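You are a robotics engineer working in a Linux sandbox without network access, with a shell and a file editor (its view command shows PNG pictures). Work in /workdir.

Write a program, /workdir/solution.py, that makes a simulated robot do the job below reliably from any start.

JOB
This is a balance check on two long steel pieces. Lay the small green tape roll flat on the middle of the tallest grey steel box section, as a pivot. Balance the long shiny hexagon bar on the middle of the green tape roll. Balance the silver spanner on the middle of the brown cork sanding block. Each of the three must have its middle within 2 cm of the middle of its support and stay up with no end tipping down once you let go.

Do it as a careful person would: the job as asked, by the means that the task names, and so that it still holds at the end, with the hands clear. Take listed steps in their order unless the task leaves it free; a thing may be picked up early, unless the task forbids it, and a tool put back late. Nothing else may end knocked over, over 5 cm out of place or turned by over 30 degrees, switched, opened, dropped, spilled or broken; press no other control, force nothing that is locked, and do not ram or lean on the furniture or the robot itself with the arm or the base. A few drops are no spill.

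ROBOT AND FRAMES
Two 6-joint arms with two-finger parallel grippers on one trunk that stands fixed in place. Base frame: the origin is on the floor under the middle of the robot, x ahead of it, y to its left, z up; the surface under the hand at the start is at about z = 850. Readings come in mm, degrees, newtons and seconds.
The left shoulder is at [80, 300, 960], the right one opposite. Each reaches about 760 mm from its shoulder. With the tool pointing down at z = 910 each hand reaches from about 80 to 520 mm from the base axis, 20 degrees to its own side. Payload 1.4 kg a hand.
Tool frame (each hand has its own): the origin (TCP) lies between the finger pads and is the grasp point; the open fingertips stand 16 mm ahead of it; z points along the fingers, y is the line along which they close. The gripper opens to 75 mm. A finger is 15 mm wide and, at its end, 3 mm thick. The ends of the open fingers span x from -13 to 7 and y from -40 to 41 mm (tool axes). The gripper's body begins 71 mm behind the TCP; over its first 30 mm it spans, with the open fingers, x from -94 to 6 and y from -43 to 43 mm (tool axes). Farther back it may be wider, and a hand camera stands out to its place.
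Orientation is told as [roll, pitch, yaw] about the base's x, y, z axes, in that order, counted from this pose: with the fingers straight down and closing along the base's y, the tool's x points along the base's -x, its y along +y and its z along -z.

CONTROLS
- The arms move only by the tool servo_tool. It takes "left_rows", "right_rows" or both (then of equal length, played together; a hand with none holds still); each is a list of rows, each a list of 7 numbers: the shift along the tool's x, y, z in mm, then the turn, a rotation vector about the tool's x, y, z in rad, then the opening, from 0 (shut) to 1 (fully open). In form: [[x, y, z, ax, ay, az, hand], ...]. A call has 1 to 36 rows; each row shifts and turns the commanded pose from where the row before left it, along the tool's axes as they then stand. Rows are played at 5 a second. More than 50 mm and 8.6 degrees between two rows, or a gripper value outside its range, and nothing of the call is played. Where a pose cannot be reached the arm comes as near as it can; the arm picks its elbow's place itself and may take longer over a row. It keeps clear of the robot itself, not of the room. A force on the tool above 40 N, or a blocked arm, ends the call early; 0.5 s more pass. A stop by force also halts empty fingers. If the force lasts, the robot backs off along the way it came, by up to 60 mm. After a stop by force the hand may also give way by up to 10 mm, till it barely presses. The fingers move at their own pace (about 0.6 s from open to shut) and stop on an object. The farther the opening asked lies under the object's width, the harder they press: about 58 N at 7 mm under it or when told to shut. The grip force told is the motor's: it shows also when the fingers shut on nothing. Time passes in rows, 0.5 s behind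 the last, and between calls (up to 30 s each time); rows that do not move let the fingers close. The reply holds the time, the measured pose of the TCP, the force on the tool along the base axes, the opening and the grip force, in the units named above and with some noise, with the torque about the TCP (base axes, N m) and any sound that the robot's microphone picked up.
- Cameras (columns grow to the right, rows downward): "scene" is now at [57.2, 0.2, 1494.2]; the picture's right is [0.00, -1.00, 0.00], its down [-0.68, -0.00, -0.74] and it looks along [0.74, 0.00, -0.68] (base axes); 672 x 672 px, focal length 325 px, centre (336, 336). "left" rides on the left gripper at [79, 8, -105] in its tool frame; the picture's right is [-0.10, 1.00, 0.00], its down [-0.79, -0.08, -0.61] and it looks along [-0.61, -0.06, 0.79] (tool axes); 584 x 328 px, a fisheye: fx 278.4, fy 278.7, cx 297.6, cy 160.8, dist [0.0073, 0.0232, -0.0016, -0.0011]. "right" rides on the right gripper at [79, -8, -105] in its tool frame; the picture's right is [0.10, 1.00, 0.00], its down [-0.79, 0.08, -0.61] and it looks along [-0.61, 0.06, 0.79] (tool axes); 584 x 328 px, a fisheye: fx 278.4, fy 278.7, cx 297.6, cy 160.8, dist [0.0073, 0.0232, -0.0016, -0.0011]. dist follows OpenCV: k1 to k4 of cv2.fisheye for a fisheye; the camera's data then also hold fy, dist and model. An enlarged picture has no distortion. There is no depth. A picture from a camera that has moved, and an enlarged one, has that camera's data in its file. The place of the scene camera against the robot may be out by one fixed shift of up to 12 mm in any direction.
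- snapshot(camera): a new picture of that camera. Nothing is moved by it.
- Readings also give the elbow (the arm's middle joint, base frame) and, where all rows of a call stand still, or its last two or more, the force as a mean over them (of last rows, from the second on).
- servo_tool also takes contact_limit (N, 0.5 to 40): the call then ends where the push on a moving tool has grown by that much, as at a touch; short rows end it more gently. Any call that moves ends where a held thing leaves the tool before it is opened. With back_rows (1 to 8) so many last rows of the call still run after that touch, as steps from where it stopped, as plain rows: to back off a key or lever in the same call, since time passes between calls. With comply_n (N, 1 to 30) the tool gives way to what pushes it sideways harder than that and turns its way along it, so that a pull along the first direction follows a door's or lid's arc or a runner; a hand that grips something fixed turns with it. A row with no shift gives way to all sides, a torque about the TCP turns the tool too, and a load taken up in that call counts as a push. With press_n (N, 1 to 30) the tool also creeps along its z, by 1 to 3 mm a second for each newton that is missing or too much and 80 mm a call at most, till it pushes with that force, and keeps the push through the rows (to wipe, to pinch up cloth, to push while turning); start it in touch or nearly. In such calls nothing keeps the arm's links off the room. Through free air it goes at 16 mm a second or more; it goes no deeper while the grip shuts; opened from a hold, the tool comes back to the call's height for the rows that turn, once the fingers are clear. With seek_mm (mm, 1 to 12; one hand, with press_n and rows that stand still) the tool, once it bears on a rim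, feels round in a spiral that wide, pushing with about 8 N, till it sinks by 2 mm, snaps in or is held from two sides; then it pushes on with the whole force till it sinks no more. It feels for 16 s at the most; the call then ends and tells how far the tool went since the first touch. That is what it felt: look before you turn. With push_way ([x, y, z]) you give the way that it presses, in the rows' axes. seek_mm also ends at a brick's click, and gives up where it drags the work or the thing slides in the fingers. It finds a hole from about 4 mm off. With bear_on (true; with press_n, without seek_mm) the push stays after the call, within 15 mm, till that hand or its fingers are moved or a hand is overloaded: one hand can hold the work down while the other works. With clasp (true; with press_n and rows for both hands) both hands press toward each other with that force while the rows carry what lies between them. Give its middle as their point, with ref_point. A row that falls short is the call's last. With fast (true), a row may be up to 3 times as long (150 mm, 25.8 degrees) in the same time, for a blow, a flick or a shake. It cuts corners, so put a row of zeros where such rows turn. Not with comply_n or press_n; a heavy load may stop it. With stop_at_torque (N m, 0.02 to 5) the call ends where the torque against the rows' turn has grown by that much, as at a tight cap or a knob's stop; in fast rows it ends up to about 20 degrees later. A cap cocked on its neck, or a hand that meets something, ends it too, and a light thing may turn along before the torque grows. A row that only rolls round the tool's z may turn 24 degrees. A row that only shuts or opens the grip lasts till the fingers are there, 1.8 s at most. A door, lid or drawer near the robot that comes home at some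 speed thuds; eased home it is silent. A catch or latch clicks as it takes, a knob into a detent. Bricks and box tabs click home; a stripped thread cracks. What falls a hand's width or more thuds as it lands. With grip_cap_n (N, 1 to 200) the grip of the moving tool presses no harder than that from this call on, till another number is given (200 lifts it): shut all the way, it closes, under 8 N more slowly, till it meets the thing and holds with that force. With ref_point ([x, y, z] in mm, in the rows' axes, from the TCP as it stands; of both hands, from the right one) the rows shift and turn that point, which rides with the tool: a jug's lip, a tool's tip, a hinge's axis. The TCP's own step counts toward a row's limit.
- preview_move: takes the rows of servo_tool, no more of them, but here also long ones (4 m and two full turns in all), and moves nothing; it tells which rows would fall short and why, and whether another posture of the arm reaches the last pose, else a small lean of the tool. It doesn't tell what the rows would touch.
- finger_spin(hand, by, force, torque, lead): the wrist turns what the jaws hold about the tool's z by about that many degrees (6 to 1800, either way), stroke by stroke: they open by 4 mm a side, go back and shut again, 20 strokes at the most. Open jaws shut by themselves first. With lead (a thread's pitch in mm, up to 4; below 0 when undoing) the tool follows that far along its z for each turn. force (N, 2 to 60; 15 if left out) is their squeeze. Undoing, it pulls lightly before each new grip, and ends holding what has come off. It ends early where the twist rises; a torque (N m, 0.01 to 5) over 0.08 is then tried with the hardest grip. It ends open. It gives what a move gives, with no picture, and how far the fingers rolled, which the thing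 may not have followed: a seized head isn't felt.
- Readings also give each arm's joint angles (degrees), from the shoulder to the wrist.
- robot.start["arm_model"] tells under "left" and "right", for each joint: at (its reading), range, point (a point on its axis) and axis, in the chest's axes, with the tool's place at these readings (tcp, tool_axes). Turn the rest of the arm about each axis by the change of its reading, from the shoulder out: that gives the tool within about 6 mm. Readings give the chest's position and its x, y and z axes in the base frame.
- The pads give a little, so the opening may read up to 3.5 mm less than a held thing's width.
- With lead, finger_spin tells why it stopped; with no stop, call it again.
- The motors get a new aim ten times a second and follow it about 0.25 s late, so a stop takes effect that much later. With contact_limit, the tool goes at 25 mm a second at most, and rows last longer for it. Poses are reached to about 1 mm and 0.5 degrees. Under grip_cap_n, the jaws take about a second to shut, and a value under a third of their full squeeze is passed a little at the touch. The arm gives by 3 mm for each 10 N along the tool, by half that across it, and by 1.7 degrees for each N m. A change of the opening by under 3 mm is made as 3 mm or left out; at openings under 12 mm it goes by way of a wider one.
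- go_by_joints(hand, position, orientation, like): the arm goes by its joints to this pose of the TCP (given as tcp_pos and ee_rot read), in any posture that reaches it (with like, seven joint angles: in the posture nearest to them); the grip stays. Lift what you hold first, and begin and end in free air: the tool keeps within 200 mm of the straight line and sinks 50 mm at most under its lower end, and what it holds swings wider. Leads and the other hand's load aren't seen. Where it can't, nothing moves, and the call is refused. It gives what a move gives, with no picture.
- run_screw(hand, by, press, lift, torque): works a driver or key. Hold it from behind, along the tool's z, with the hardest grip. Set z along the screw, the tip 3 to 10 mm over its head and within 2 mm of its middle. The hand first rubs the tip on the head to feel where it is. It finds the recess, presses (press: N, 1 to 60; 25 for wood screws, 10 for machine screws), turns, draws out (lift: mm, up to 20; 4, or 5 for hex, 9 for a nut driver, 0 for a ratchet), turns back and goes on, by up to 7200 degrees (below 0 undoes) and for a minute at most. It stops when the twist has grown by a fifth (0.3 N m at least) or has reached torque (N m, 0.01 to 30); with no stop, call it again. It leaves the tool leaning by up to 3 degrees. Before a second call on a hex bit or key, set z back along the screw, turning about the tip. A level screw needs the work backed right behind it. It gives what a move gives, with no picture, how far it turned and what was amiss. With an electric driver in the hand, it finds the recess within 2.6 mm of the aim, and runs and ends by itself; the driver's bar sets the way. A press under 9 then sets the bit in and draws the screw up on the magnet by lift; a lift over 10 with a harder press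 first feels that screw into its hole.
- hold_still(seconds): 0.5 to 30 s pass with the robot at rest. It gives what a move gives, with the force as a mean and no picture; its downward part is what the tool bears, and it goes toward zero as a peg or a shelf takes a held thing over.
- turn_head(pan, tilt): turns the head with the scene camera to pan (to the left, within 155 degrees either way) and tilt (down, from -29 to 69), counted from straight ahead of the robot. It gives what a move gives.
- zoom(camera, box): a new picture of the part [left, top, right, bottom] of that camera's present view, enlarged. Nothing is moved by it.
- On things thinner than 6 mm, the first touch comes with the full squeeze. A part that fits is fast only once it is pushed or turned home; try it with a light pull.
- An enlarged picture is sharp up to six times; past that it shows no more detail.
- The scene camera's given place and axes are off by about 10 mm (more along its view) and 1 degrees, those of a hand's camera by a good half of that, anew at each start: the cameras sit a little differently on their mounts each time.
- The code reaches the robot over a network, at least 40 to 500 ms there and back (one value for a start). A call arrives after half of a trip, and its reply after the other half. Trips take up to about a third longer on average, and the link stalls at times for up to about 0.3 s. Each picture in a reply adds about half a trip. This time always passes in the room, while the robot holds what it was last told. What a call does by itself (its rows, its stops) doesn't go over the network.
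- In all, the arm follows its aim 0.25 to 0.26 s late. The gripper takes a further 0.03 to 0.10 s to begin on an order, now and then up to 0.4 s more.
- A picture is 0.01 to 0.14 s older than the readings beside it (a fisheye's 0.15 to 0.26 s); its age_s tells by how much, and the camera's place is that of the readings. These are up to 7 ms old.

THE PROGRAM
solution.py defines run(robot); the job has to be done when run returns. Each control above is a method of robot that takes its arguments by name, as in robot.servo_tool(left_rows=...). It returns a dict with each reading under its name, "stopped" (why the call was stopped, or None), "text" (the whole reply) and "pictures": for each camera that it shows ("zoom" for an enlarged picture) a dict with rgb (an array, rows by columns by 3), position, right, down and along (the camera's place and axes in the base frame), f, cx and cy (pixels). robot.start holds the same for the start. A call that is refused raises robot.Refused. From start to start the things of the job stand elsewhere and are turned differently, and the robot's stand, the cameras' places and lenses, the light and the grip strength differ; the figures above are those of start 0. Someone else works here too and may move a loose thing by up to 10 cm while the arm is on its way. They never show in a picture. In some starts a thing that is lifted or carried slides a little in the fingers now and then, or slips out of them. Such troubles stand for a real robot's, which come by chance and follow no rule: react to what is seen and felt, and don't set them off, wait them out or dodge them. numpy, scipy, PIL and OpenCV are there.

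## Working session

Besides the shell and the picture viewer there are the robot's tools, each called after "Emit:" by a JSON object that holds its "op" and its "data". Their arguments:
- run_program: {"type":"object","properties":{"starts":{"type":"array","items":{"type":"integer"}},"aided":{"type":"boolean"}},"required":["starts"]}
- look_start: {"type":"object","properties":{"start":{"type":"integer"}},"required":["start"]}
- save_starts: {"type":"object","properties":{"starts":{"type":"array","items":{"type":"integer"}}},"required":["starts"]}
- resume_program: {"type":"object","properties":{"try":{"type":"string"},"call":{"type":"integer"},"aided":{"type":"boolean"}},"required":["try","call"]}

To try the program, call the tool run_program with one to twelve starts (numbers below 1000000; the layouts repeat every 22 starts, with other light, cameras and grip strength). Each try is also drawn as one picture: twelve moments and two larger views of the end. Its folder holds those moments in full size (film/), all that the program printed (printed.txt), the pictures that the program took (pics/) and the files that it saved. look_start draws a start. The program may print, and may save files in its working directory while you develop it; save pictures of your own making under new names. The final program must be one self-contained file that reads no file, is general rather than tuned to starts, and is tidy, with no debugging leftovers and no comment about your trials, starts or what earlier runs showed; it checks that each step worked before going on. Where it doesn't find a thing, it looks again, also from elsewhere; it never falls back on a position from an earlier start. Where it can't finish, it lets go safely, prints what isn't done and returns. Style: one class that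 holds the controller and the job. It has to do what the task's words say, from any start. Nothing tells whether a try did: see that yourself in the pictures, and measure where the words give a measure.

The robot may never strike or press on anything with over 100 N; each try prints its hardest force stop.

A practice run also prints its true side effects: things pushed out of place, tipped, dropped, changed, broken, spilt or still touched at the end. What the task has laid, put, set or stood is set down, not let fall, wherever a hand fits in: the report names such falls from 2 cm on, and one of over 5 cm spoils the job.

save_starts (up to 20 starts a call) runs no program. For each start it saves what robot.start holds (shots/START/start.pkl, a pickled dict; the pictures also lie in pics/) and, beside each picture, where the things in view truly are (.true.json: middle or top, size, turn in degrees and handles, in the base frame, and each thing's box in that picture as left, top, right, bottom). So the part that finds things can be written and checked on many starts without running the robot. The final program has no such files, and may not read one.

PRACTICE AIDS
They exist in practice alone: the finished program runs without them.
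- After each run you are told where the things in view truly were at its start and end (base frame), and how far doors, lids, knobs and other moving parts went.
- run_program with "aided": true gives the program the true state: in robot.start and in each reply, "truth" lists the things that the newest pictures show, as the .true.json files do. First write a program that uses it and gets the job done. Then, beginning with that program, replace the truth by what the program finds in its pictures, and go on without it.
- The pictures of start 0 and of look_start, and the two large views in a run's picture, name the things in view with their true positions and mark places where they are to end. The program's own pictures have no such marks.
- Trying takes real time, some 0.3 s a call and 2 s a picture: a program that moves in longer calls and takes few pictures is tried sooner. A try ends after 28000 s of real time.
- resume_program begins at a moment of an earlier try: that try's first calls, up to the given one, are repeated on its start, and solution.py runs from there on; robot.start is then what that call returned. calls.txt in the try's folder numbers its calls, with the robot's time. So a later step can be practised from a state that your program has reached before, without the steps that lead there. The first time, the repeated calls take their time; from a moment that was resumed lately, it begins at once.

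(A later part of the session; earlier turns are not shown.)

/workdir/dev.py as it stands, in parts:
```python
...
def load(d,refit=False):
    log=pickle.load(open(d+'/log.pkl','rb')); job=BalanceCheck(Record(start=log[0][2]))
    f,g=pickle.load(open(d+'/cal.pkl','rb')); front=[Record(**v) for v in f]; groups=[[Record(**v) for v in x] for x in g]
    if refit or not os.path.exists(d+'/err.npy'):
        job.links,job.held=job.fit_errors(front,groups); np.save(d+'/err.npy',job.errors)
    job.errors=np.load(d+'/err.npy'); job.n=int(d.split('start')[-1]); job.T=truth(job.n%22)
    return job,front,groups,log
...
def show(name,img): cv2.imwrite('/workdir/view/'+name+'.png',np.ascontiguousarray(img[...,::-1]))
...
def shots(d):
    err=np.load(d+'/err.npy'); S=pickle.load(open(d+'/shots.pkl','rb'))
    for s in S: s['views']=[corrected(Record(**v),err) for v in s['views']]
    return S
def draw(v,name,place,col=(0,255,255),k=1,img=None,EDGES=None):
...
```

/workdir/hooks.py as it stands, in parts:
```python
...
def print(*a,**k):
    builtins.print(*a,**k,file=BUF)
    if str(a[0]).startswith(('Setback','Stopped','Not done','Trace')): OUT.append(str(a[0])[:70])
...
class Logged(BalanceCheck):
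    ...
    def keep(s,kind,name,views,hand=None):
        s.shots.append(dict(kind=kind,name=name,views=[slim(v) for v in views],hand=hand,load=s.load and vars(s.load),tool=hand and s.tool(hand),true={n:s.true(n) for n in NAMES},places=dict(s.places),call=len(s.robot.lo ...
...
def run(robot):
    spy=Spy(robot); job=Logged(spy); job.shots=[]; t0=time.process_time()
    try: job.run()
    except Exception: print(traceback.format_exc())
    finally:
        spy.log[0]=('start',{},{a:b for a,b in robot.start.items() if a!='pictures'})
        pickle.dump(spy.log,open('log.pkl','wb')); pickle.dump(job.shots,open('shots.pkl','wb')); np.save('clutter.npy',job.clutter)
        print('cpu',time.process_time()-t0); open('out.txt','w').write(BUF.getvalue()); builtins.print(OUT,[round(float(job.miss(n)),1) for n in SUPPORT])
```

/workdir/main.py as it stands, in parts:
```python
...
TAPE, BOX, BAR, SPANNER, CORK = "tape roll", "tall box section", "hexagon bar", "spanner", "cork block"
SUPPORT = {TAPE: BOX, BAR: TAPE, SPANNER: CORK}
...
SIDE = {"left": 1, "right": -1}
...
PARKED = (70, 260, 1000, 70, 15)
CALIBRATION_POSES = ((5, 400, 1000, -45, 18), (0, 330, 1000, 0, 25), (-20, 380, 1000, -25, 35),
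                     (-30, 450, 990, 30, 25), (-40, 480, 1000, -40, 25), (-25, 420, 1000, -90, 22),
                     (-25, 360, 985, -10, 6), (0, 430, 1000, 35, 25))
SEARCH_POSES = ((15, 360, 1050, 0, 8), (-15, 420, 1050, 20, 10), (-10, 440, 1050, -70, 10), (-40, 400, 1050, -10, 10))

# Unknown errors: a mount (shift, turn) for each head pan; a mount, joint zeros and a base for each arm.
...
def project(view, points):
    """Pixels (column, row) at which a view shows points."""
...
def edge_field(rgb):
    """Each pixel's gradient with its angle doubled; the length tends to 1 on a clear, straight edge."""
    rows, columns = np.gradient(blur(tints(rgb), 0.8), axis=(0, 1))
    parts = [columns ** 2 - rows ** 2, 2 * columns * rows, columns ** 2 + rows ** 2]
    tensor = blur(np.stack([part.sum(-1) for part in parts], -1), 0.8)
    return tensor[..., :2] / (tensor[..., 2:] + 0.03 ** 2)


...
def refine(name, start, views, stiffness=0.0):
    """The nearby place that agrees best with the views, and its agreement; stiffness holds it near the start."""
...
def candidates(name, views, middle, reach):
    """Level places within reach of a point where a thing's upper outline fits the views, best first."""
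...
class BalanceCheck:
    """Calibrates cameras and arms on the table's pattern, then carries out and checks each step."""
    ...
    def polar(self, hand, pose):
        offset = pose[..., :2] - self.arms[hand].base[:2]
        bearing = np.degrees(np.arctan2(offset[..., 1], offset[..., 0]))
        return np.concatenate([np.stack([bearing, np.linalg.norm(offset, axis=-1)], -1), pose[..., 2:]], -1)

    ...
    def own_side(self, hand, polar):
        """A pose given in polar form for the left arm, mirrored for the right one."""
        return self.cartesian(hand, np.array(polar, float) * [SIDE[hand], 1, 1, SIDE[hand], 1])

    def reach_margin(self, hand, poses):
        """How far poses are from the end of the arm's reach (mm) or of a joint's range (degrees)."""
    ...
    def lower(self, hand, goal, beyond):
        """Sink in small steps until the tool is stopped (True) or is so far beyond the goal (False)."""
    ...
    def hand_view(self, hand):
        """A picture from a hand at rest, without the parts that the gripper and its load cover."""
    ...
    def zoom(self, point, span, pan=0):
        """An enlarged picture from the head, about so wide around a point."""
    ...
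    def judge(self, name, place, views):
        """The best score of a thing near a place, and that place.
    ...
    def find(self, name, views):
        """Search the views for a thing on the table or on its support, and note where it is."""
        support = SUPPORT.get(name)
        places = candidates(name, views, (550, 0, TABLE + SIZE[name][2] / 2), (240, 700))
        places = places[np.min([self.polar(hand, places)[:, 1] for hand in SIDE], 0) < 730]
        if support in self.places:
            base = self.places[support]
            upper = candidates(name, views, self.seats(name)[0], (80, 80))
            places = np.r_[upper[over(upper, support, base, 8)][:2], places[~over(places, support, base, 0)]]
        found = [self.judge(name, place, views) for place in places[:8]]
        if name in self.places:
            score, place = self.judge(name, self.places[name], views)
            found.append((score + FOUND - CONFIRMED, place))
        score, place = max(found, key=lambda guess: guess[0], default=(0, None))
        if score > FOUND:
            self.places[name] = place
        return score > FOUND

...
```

```bash
cd /workdir && python - <<'EOF'
import pickle,numpy as np
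L=pickle.load(open('runs/014_start215/log.pkl','rb'))
for i in range(185,204):
    r=L[i][2]
    if 'right_wrist_torque' in r: print(i,L[i][0][:5],r['right_contact_force'],r['right_wrist_torque'],r['right_opening'],'|',[l for l in r['text'].split('\n') if 'sound' in l.lower() or 'slid' in l.lower() or 'slip' in l.lower()])
print(L[188][2]['text'][:900])
from dev import *
ims=[]
for d in ('014_start215','014_start200','013_start126','013_start132'):
    S=[s for s in pickle.load(open('runs/'+d+'/shots.pkl','rb')) if s['kind']=='hand' and s['load'] and s['load']['name']==BAR]
    ims.append(S[-1]['views'][0]['rgb']); print(d,S[-1]['load'])
show('a',np.vstack([np.hstack(ims[:2]),np.hstack(ims[2:])]))
EOF
```

```text
185 servo [-5.8, -2.7, -0.7] [-0.04, -0.06, -0.08] 15.1 | []
186 servo [-7.4, -3.8, -4.0] [0.04, -0.22, 0.0] 15.1 | []
187 servo [-3.3, -1.6, -3.0] [-0.05, 0.0, -0.09] 15.1 | []
188 servo [-4.4, -3.5, -7.8] [0.0, -0.26, 0.07] 13.3 | []
189 servo [8.2, 2.2, 0.3] [-0.02, -0.06, -0.09] 13.3 | []
190 servo [0.9, -1.1, -3.5] [-0.02, -0.19, 0.03] 13.3 | []
191 hold_ [1.3, -0.9, -2.4] [-0.04, -0.21, 0.01] 13.3 | []
193 servo [-6.4, -3.3, -8.8] [-0.02, -0.24, 0.04] 13.3 | []
194 servo [5.3, 0.4, 1.5] [-0.02, -0.15, 0.0] 13.3 | []
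198 hold_ [3.0, 1.1, -0.7] [0.0, -0.23, -0.06] 13.3 | []
200 servo [-4.0, -1.5, -5.8] [0.06, -0.18, -0.01] 13.3 | []
201 servo [-0.4, -0.7, -1.6] [0.02, -0.1, -0.01] 13.3 | []
202 hold_ [0.2, -0.3, -0.7] [0.06, -0.15, -0.04] 13.3 | []
time: 309.7
left_tcp_pos: [149.6, 545.3, 997.3]
left_ee_rot: [0.3, -15.2, 70.7]
left_contact_force: [1.3, 3.0, 0.7]
left_wrist_torque: [0.01, 0.03, 0.08]
left_opening: 75.1
left_grasp_force: 0.0
left_joint angles: [-69.7, -6.8, 0.0, 106.3, 65.2, 90.5, 0.9]
left_elbow: [56.0, 289.1, 1222.0]
right_tcp_pos: [491.0, -56.1, 987.5]
right_ee_rot: [-5.6, -29.0, 3.5]
right_contact_force: [-4.4, -3.5, -7.8]
right_wrist_torque: [0.0, -0.26, 0.07]
right_opening: 13.3
right_grasp_force: 51.8
right_joint angles: [33.5, 40.8, 0.0, 48.7, 67.5, 109.0, 27.6]
right_elbow: [221.1, -194.2, 1160.0]
right joints allow a turn about the tool's z of: [90.0, -150.0]
chest position: [0.1, -0.2, 959.9]
chest axes: [[1.0, 0.0, 0.0], [0.0, 1.0, 0.0], [0.0, 0.0, 1.0]]
head pan, tilt: [0.0, 49.9]
014_start215 {'hand': 'right', 'name': 'hexagon bar', 'tilt': 33, 'hold': array([ 0.76934683, -0.        , 10.77697416]), 'offset': np.float64(0.0)}
014_start200 {'hand': 'right', 'name': 'hexagon bar', 'tilt': 30, 'hold': array([1.16890133, 0.        , 9.91503798]), 'offset': np.float64(0.0)}
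013_start126 {'hand': 'right', 'name': 'hexagon bar', 'tilt': 45, 'hold': array([-14.6950102 ,   0.        ,  28.38307167])}
013_start132 {'hand': 'right', 'name': 'hexagon bar', 'tilt': 39, 'hold': array([-18.44368357,   0.        ,  24.09290049])}
```

View /workdir/view/a.png

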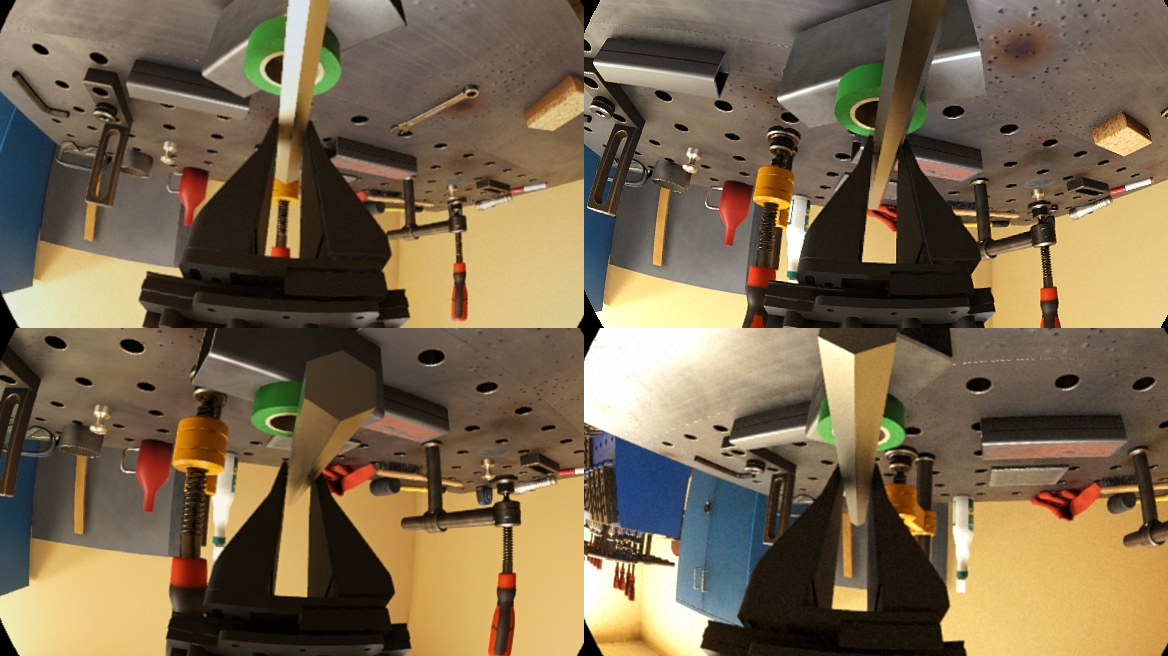

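```bash
cd /workdir && cat > dev_tq.py <<'EOF'
import pickle,glob,numpy as np,os
from scipy.spatial.transform import Rotation as R
rows={'none':[], 'bar':[], 'span':[], 'tape':[]}
for d in sorted(glob.glob('runs/01[2-4]*')):
    L=pickle.load(open(d+'/log.pkl','rb')); S=pickle.load(open(d+'/shots.pkl','rb'))
    for s in S:
        if s['kind']!='hand': continue
        h=s['hand']; r=L[s['call']-1][2]; p,a,_=s['tool']; t=np.array(r[h+'_wrist_torque']); f=np.array(r[h+'_contact_force'])
        az=np.arctan2(-a[0,1],a[1,1]); u=np.array([np.cos(az),np.sin(az),0])
        k='none' if not s['load'] else {'hexagon bar':'bar','spanner':'span','tape roll':'tape'}[s['load']['name']]
        off=(s['true'][s['load']['name']][:3]-p)@u if s['load'] and '127' not in d else np.nan
        rows[k].append((t@a[:,1],f@u,f[2],off,*(f@a)))
        if k=='bar': print(d[5:],s['call'],np.round(rows[k][-1][:4],2))
for k,v in rows.items():
    v=np.array(v); print(k,len(v),'mean',np.nanmean(v,0).round(3),'sd',np.nanstd(v,0).round(3))
v=np.array(rows['none']); A=np.c_[v[:,1:3],np.ones(len(v))]; c=np.linalg.lstsq(A,v[:,0],rcond=None)[0]; print(c,np.std(v[:,0]-A@c))
# idle hand: sensor noise
L=pickle.load(open('runs/013_start126/log.pkl','rb')); t=np.array([x[2]['left_wrist_torque'] for x in L[78:165] if 'left_wrist_torque' in x[2]]); print('idle',t.mean(0),t.std(0))
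t=np.array([x[2]['left_wrist_torque'] for x in L[78:165] if x[0]=='hold_still']); print('idle hold',t.mean(0),t.std(0))
print([x[2]['text'] for x in L[78:165] if x[0]=='hold_still'][0][:600])
EOF
OMP_NUM_THREADS=1 python dev_tq.py
```

```text
012_start124 142 [-0.02 -5.32 -5.8   1.38]
012_start125 141 [ 0.09 -4.26 -3.5  14.  ]
013_start126 141 [ 0.09 -6.28 -5.5  26.59]
013_start127 140 [ 0.09  4.21 -0.1    nan]
013_start128 189 [-0.06 -7.07 -6.3   7.08]
013_start129 149 [ 0.09  2.22 -2.   16.31]
013_start130 151 [-0.06 -6.6  -6.    2.43]
013_start131 139 [-0.   -7.4  -6.4   3.06]
013_start132 141 [ 0.13 -4.38 -4.2  27.07]
013_start133 135 [0.07 5.27 0.   2.13]
013_start137 163 [ 0.08 -4.24 -4.7   2.8 ]
013_start138 142 [ 0.02 -4.4  -4.2   2.52]
013_start143 137 [-0.06 -5.87 -4.9  29.13]
013_start157 242 [-0.07 -6.45 -5.3   5.57]
014_start200 188 [ 0.06  6.09 -1.4   0.82]
014_start200 212 [ 0.06  7.11 -1.5   0.13]
014_start200 254 [-0.06  0.1  -5.4   1.13]
014_start203 186 [ 0.08 -1.56 -3.5   3.79]
014_start203 197 [ 0.13  2.01 -1.9   3.99]
014_start203 236 [0.09 6.33 0.1  2.29]
014_start206 198 [ 0.01 -6.09 -5.6   3.25]
014_start209 208 [ 0.11  2.19 -2.3  26.87]
014_start209 228 [ 0.1   5.23 -2.   27.58]
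014_start215 192 [ -0.2    1.12  -2.4  -72.33]
014_start215 203 [ -0.16   0.09  -0.7  -71.79]
none 163 mean [ 0.01  -2.177  0.067    nan  1.859 -0.341 -1.075] sd [0.041 3.138 1.501   nan 3.309 2.082 1.129]
bar 25 mean [ 0.025 -1.118 -3.42   2.741  2.83  -0.163  2.033] sd [ 0.089  4.861  2.098 24.668  5.111  0.819  1.645]
span 23 mean [ 0.009  0.274 -0.535  2.37  -0.052 -0.268  0.59 ] sd [0.042 4.257 1.313 1.335 4.309 0.665 1.135]
tape 33 mean [-2.000e-03 -1.849e+00 -1.042e+00  2.531e+00  2.074e+00 -7.500e-02
 -5.800e-02] sd [0.042 4.544 1.793 2.546 4.739 0.933 1.262]
[0.00358273 0.00631144 0.01748708] 0.03612645666466408
idle [0.04141026 0.01102564 0.00961538] [0.0185171  0.02003777 0.01870433]
idle hold [0.03333333 0.01       0.00333333] [0.00942809 0.02309401 0.01490712]
time: 120.1
left_tcp_pos: [149.2, 543.1, 1000.4]
left_ee_rot: [0.1, -15.6, 70.6]
left_contact_force: [1.2, 2.5, 2.0]
left_mean force: [1.88, 2.15, 1.51]
left_wrist_torque: [0.03, -0.02, -0.01]
left_opening: 75.1
left_grasp_force: 0.0
left_joint angles: [-69.8, -7.5, 0.0, 106.3, 65.7, 90.3, 0.8]
left_elbow: [55.1, 286.1, 1222.0]
right_tcp_pos: [345.1, -160.9, 945.6]
right_ee_rot: [5.4, -46.1, -2.7]
right_contact_force: [-0.1, 1.0, 2.0]
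right_mean force: [-0.54, 1.0, 2.29]
right_wrist_torque: [-0.06, 0.01, -0.01]
right_opening: 75.1
right_grasp_force: 0.0
right_joint angles: [33.2, -17.7, 0.0, 1/workdir/dev_tq.py:15: RuntimeWarning: Mean of empty slice
  v=np.array(v); print(k,len(v),'mean',np.nanmean(v,0).round(3),'sd',np.nanstd(v,0).round(3))
numpy/lib/_nanfunctions_impl.py:2015: RuntimeWarning: Degrees of freedom <= 0 for slice.
  var = nanvar(a, axis=axis, dtype=dtype, out=out, ddof=ddof,
```

```bash
cd /workdir && sed -n '186,190p' runs/014_start215/calls.txt | cut -c1-200; python - <<'EOF'
import pickle
L=pickle.load(open('runs/014_start215/log.pkl','rb'))
rows=[[round(x,4) for x in r] for r in L[188][1]['right_rows']]
open('solution.py','w').write(f'''
ROWS={rows}
def tell(robot,tag,rep):
    s=robot.snapshot(camera="right")
    t=[t for t in s.get("truth") or [] if "hexagon" in t["name"]]
    print(tag,rep["time"],rep["right_tcp_pos"],rep["right_opening"],rep["right_wrist_torque"],t and (t[0]["centre"],t[0]["tilt"]))
def run(robot):
    tell(robot,"start",robot.start)
    for i in range(0,8,2):
        tell(robot,i,robot.servo_tool(right_rows=ROWS[i:i+2]))
''')
EOF
```

```text
186 305.6 s servo_tool
187 306.9 s servo_tool
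188 309.7 s servo_tool
189 313.4 s servo_tool
190 314.6 s servo_tool
```

Emit:
{"op": "resume_program", "data": {"try": "014_start215", "call": 187, "aided": true}}

```text
start 215: the program ran to its end; ended at 316 s after 9 calls; force stops 0; side effects: zinc bar is still touched; picture: runs/015_start215/film.png
truly, at the start (base frame, mm): insulating tape middle [440.0, -342.0, 859.0], turned -120.0 degrees; tall box section middle [461.0, -187.0, 890.0], turned 154.0 degrees; spanner middle [562.0, 72.0, 854.0], turned 0.0 degrees; sanding block middle [403.0, 206.0, 865.0], turned -155.0 degrees; hexagon bar middle [542.0, -16.0, 858.0], turned 0.0 degrees; black tube clamp pad middle [696.0, 300.0, 951.0], slid to 0.0 (shut -10.0, open 48.0); black tube clamp head middle [694.0, 300.0, 995.0], turned to 0.0 degrees (shut -170.0, open 170.0); black tube clamp screw middle [689.0, 300.0, 1127.0], turned to 0.0 degrees (shut -900.0, open 4320.0); wide box section middle [750.0, 100.0, 870.0], turned -90.0 degrees; black tube clamp arm middle [823.0, 300.0, 1000.0], slid to 0.0 (shut -106.0, open 64.0)
truly, at the end (base frame, mm): insulating tape middle [458.0, -185.0, 939.0], turned -99.0 degrees; tall box section middle [461.0, -187.0, 890.0], turned 154.0 degrees; spanner middle [562.0, 72.0, 854.0], turned 0.0 degrees; sanding block middle [403.0, 206.0, 865.0], turned -155.0 degrees; hexagon bar middle [418.0, -50.0, 958.0], turned 0.0 degrees; yellow arm clamp pad middle [699.0, -100.0, 912.0], slid to 0.0 (shut -20.0, open 48.0); yellow arm clamp screw middle [693.0, -100.0, 1097.0], turned to 0.0 degrees (shut -1800.0, open 4320.0); yellow arm clamp arm middle [774.0, -100.0, 969.0], slid to -0.0 (shut -88.0, open 64.0); square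 tube middle [650.0, -260.0, 870.0], turned -90.0 degrees; wide box section middle [750.0, 100.0, 870.0], turned -90.0 degrees; yellow arm clamp middle [847.0, -100.0, 928.0], turned -90.0 degrees; black tube clamp head middle [694.0, 300.0, 995.0], turned to 0.0 degrees (shut -170.0, open 170.0); black tube clamp pad middle [696.0, 300.0, 951.0], slid to 0.0 (shut -10.0, open 48.0); black tube clamp screw middle [689.0, 300.0, 1127.0], turned to 0.0 degrees (shut -900.0, open 4320.0)
truly, parts that move: black tube clamp pad slides from -10 (shut) to 48 (open) mm: 0 at the start, 0 to 0 on the way, 0 at the end; black tube clamp head turns from -170 (shut) to 170 (open) degrees: 0 at the start, 0 to 0 on the way, 0 at the end; black tube clamp screw turns from -900 (shut) to 4320 (open) degrees: 0 at the start, 0 to 0 on the way, 0 at the end; black tube clamp arm slides from -106 (shut) to 64 (open) mm: 0 at the start, 0 to 0 on the way, 0 at the end; yellow arm clamp pad slides from -20 (shut) to 48 (open) mm: 0 at the start, 0 to 0 on the way, 0 at the end; yellow arm clamp screw turns from -1800 (shut) to 4320 (open) degrees: 0 at the start, 0 to 0 on the way, 0 at the end; yellow arm clamp arm slides from -88 (shut) to 64 (open) mm: -0 at the start, -0 to -0 on the way, -0 at the end; locking bolt head turns from 0 (shut) to 360 (open) degrees: 0 at the start, 0 to 0 on the way, 0 at the end
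start 306.9 [539.1, -21.3, 895.8] 15.1 [-0.06, -0.02, -0.04] ([467.0, -15.0, 875.0], 25)
0 308.9 [530.1, -30.5, 915.6] 13.3 [-0.1, 0.0, -0.05] ([457.0, -24.0, 886.0], 14)
2 310.9 [517.9, -39.2, 939.2] 13.3 [-0.04, -0.18, 0.02] ([444.0, -33.0, 909.0], 15)
4 312.8 [505.3, -47.1, 965.0] 13.3 [-0.08, -0.22, 0.06] ([432.0, -41.0, 935.0], 15)
6 314.8 [491.8, -55.9, 988.1] 13.3 [0.0, -0.26, 0.02] ([418.0, -50.0, 958.0], 15)
```

```bash
cd /workdir && cat > dev_b.py <<'EOF'
from dev import *
d='runs/014_start212'; log=pickle.load(open(d+'/log.pkl','rb')); job=BalanceCheck(Record(start=log[0][2]))
for p in SEARCH_POSES+CALIBRATION_POSES+(PARKED,): print(p,[round(float(job.reach_margin(h,job.own_side(h,p)))) for h in SIDE])
S=[s for s in pickle.load(open(d+'/shots.pkl','rb')) if s['kind']=='scene' and s['call']>200]; s=S[0]
views=[Record(**dict(v,open=v['open'].astype(np.float32),edges=edge_field(v['rgb']))) for v in s['views']]
job.places=dict(s['places']); t=s['true'][BOX]; print(t,s['places'])
c=candidates(BOX,views,(550,0,890),(240,700)); c=c[np.min([job.polar(h,c)[:,1] for h in SIDE],0)<730]
r=np.argmin(np.linalg.norm((c-t)[:,:2],axis=1)); print('rank',r,c[r],job.judge(BOX,c[r],views),refine(BOX,t,views))
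v=views[0]; img=draw(v,BOX,t,(0,255,255),2); q=(project(v,t[:3])*2).astype(int); raw=cv2.resize(v.rgb,None,fx=2,fy=2,interpolation=cv2.INTER_CUBIC)
a=(slice(max(q[1]-220,0),q[1]+220),slice(max(q[0]-250,0),q[0]+250)); show('a',np.hstack([raw[a],img[a]]))
EOF
OMP_NUM_THREADS=1 python dev_b.py
```

```text
(15, 360, 1050, 0, 8) [-3, -3]
(-15, 420, 1050, 20, 10) [-20, -20]
(-10, 440, 1050, -70, 10) [-22, -21]
(-40, 400, 1050, -10, 10) [-10, -10]
(5, 400, 1000, -45, 18) [13, 13]
(0, 330, 1000, 0, 25) [34, 34]
(-20, 380, 1000, -25, 35) [47, 47]
(-30, 450, 990, 30, 25) [10, 10]
(-40, 480, 1000, -40, 25) [23, 23]
(-25, 420, 1000, -90, 22) [8, 8]
(-25, 360, 985, -10, 6) [11, 11]
(0, 430, 1000, 35, 25) [23, 23]
(70, 260, 1000, 70, 15) [22, 22]
[ 511.52602712 -448.62343729  890.         -115.12691519] {'tall box section': array([ 578.60911256, -431.22846639,  890.        ,   63.48      ]), 'cork block': array([570.63702307, 143.59860506, 865.        , -41.36363636]), 'spanner': array([ 4.76954190e+02, -5.99555481e+01,  8.54500000e+02,  4.59770115e-01]), 'tape roll': array([ 579.93860967, -431.66773049,  939.5       ,  -30.        ]), 'hexagon bar': array([ 501.29733295, -162.12735405,  857.5       ,   20.        ])}
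rank 9 [ 508.5 -447.5  890.    66. ] (np.float64(0.6827727922738793), array([ 510.61148054, -448.41335013,  890.        ,   64.        ])) (array([ 510.79644755, -448.29475281,  890.        , -116.12691519]), np.float64(0.6841532206262357))
```

View /workdir/view/a.png

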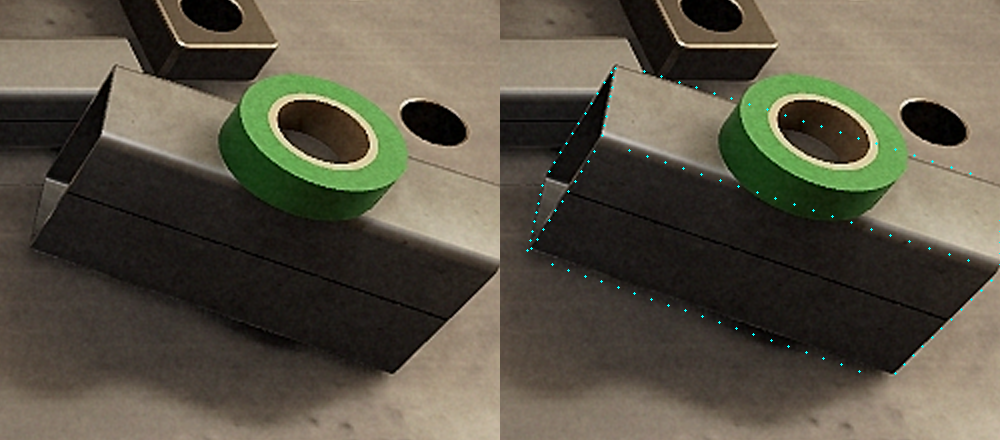

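```bash
cd /workdir && python - <<'EOF'
from dev import *
log=pickle.load(open('runs/014_start212/log.pkl','rb')); job=BalanceCheck(Record(start=log[0][2]))
for p in ((20,270,1030,10,18),(-15,290,1030,-15,18),(-45,340,1030,-35,20),(5,420,1020,-60,28),(-35,450,1020,40,30),(10,400,1020,-60,25),(-35,430,1020,30,28)): print(p,round(float(job.reach_margin('left',job.own_side('left',p)))),job.own_side('left',p).round())
s=open('main.py').read()
def rep(a,b):
    global s
    assert s.count(a)==1,(s.count(a),a)
    s=s.replace(a,b)
rep('''SEARCH_POSES = ((15, 360, 1050, 0, 8), (-15, 420, 1050, 20, 10), (-10, 440, 1050, -70, 10), (-40, 400, 1050, -10, 10))
''','''SEARCH_POSES = ((20, 270, 1030, 10, 18), (-15, 290, 1030, -15, 18), (-45, 340, 1030, -35, 20),
                (-35, 430, 1020, 30, 28), (10, 400, 1020, -60, 25))
''')
rep('for place in places[:8]]','for place in places[:20]]')
open('main.py','w').write(s)
h=open('hooks.py').read()
h=h.replace("builtins.print(OUT,","builtins.print(OUT[:8],len(OUT),")
open('hooks.py','w').write(h)
EOF
cat > scen_data.py <<'EOF'

_Logged=Logged
class Logged(_Logged):
    target=None
    def both(s,kind,name,hand):
        v=s.hand_view(hand); z=s.zoom(s.places[name][:3],480); s.keep(kind,name,[v,z],hand); s.shots[-1]['elbow']=s.state[hand+'_elbow']
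    def take(s,grip,az):
        s.target=grip.name; return super().take(grip,az)
    def set_gap(s,hand,gap,**k):
        if gap==0: s.both('open',s.target,hand)
        super().set_gap(hand,gap,**k)
        if gap==0: s.both('shut',s.target,hand)
    def release(s):
        s.both('rest',SUPPORT[s.load.name],s.load.hand); super().release()
EOF
cat main.py hooks.py scen_data.py > solution.py && python -c "import solution"
```

```text
(20, 270, 1030, 10, 18) 18 [ 314.  392. 1030.   10.   18.]
(-15, 290, 1030, -15, 18) 19 [ 340.  225. 1030.  -15.   18.]
(-45, 340, 1030, -35, 20) 20 [ 300.   60. 1030.  -35.   20.]
(5, 420, 1020, -60, 28) 6 [ 478.  337. 1020.  -60.   28.]
(-35, 450, 1020, 40, 30) -10 [ 429.   42. 1020.   40.   30.]
(10, 400, 1020, -60, 25) 4 [ 454.  370. 1020.  -60.   25.]
(-35, 430, 1020, 30, 28) 4 [ 412.   53. 1020.   30.   28.]
```

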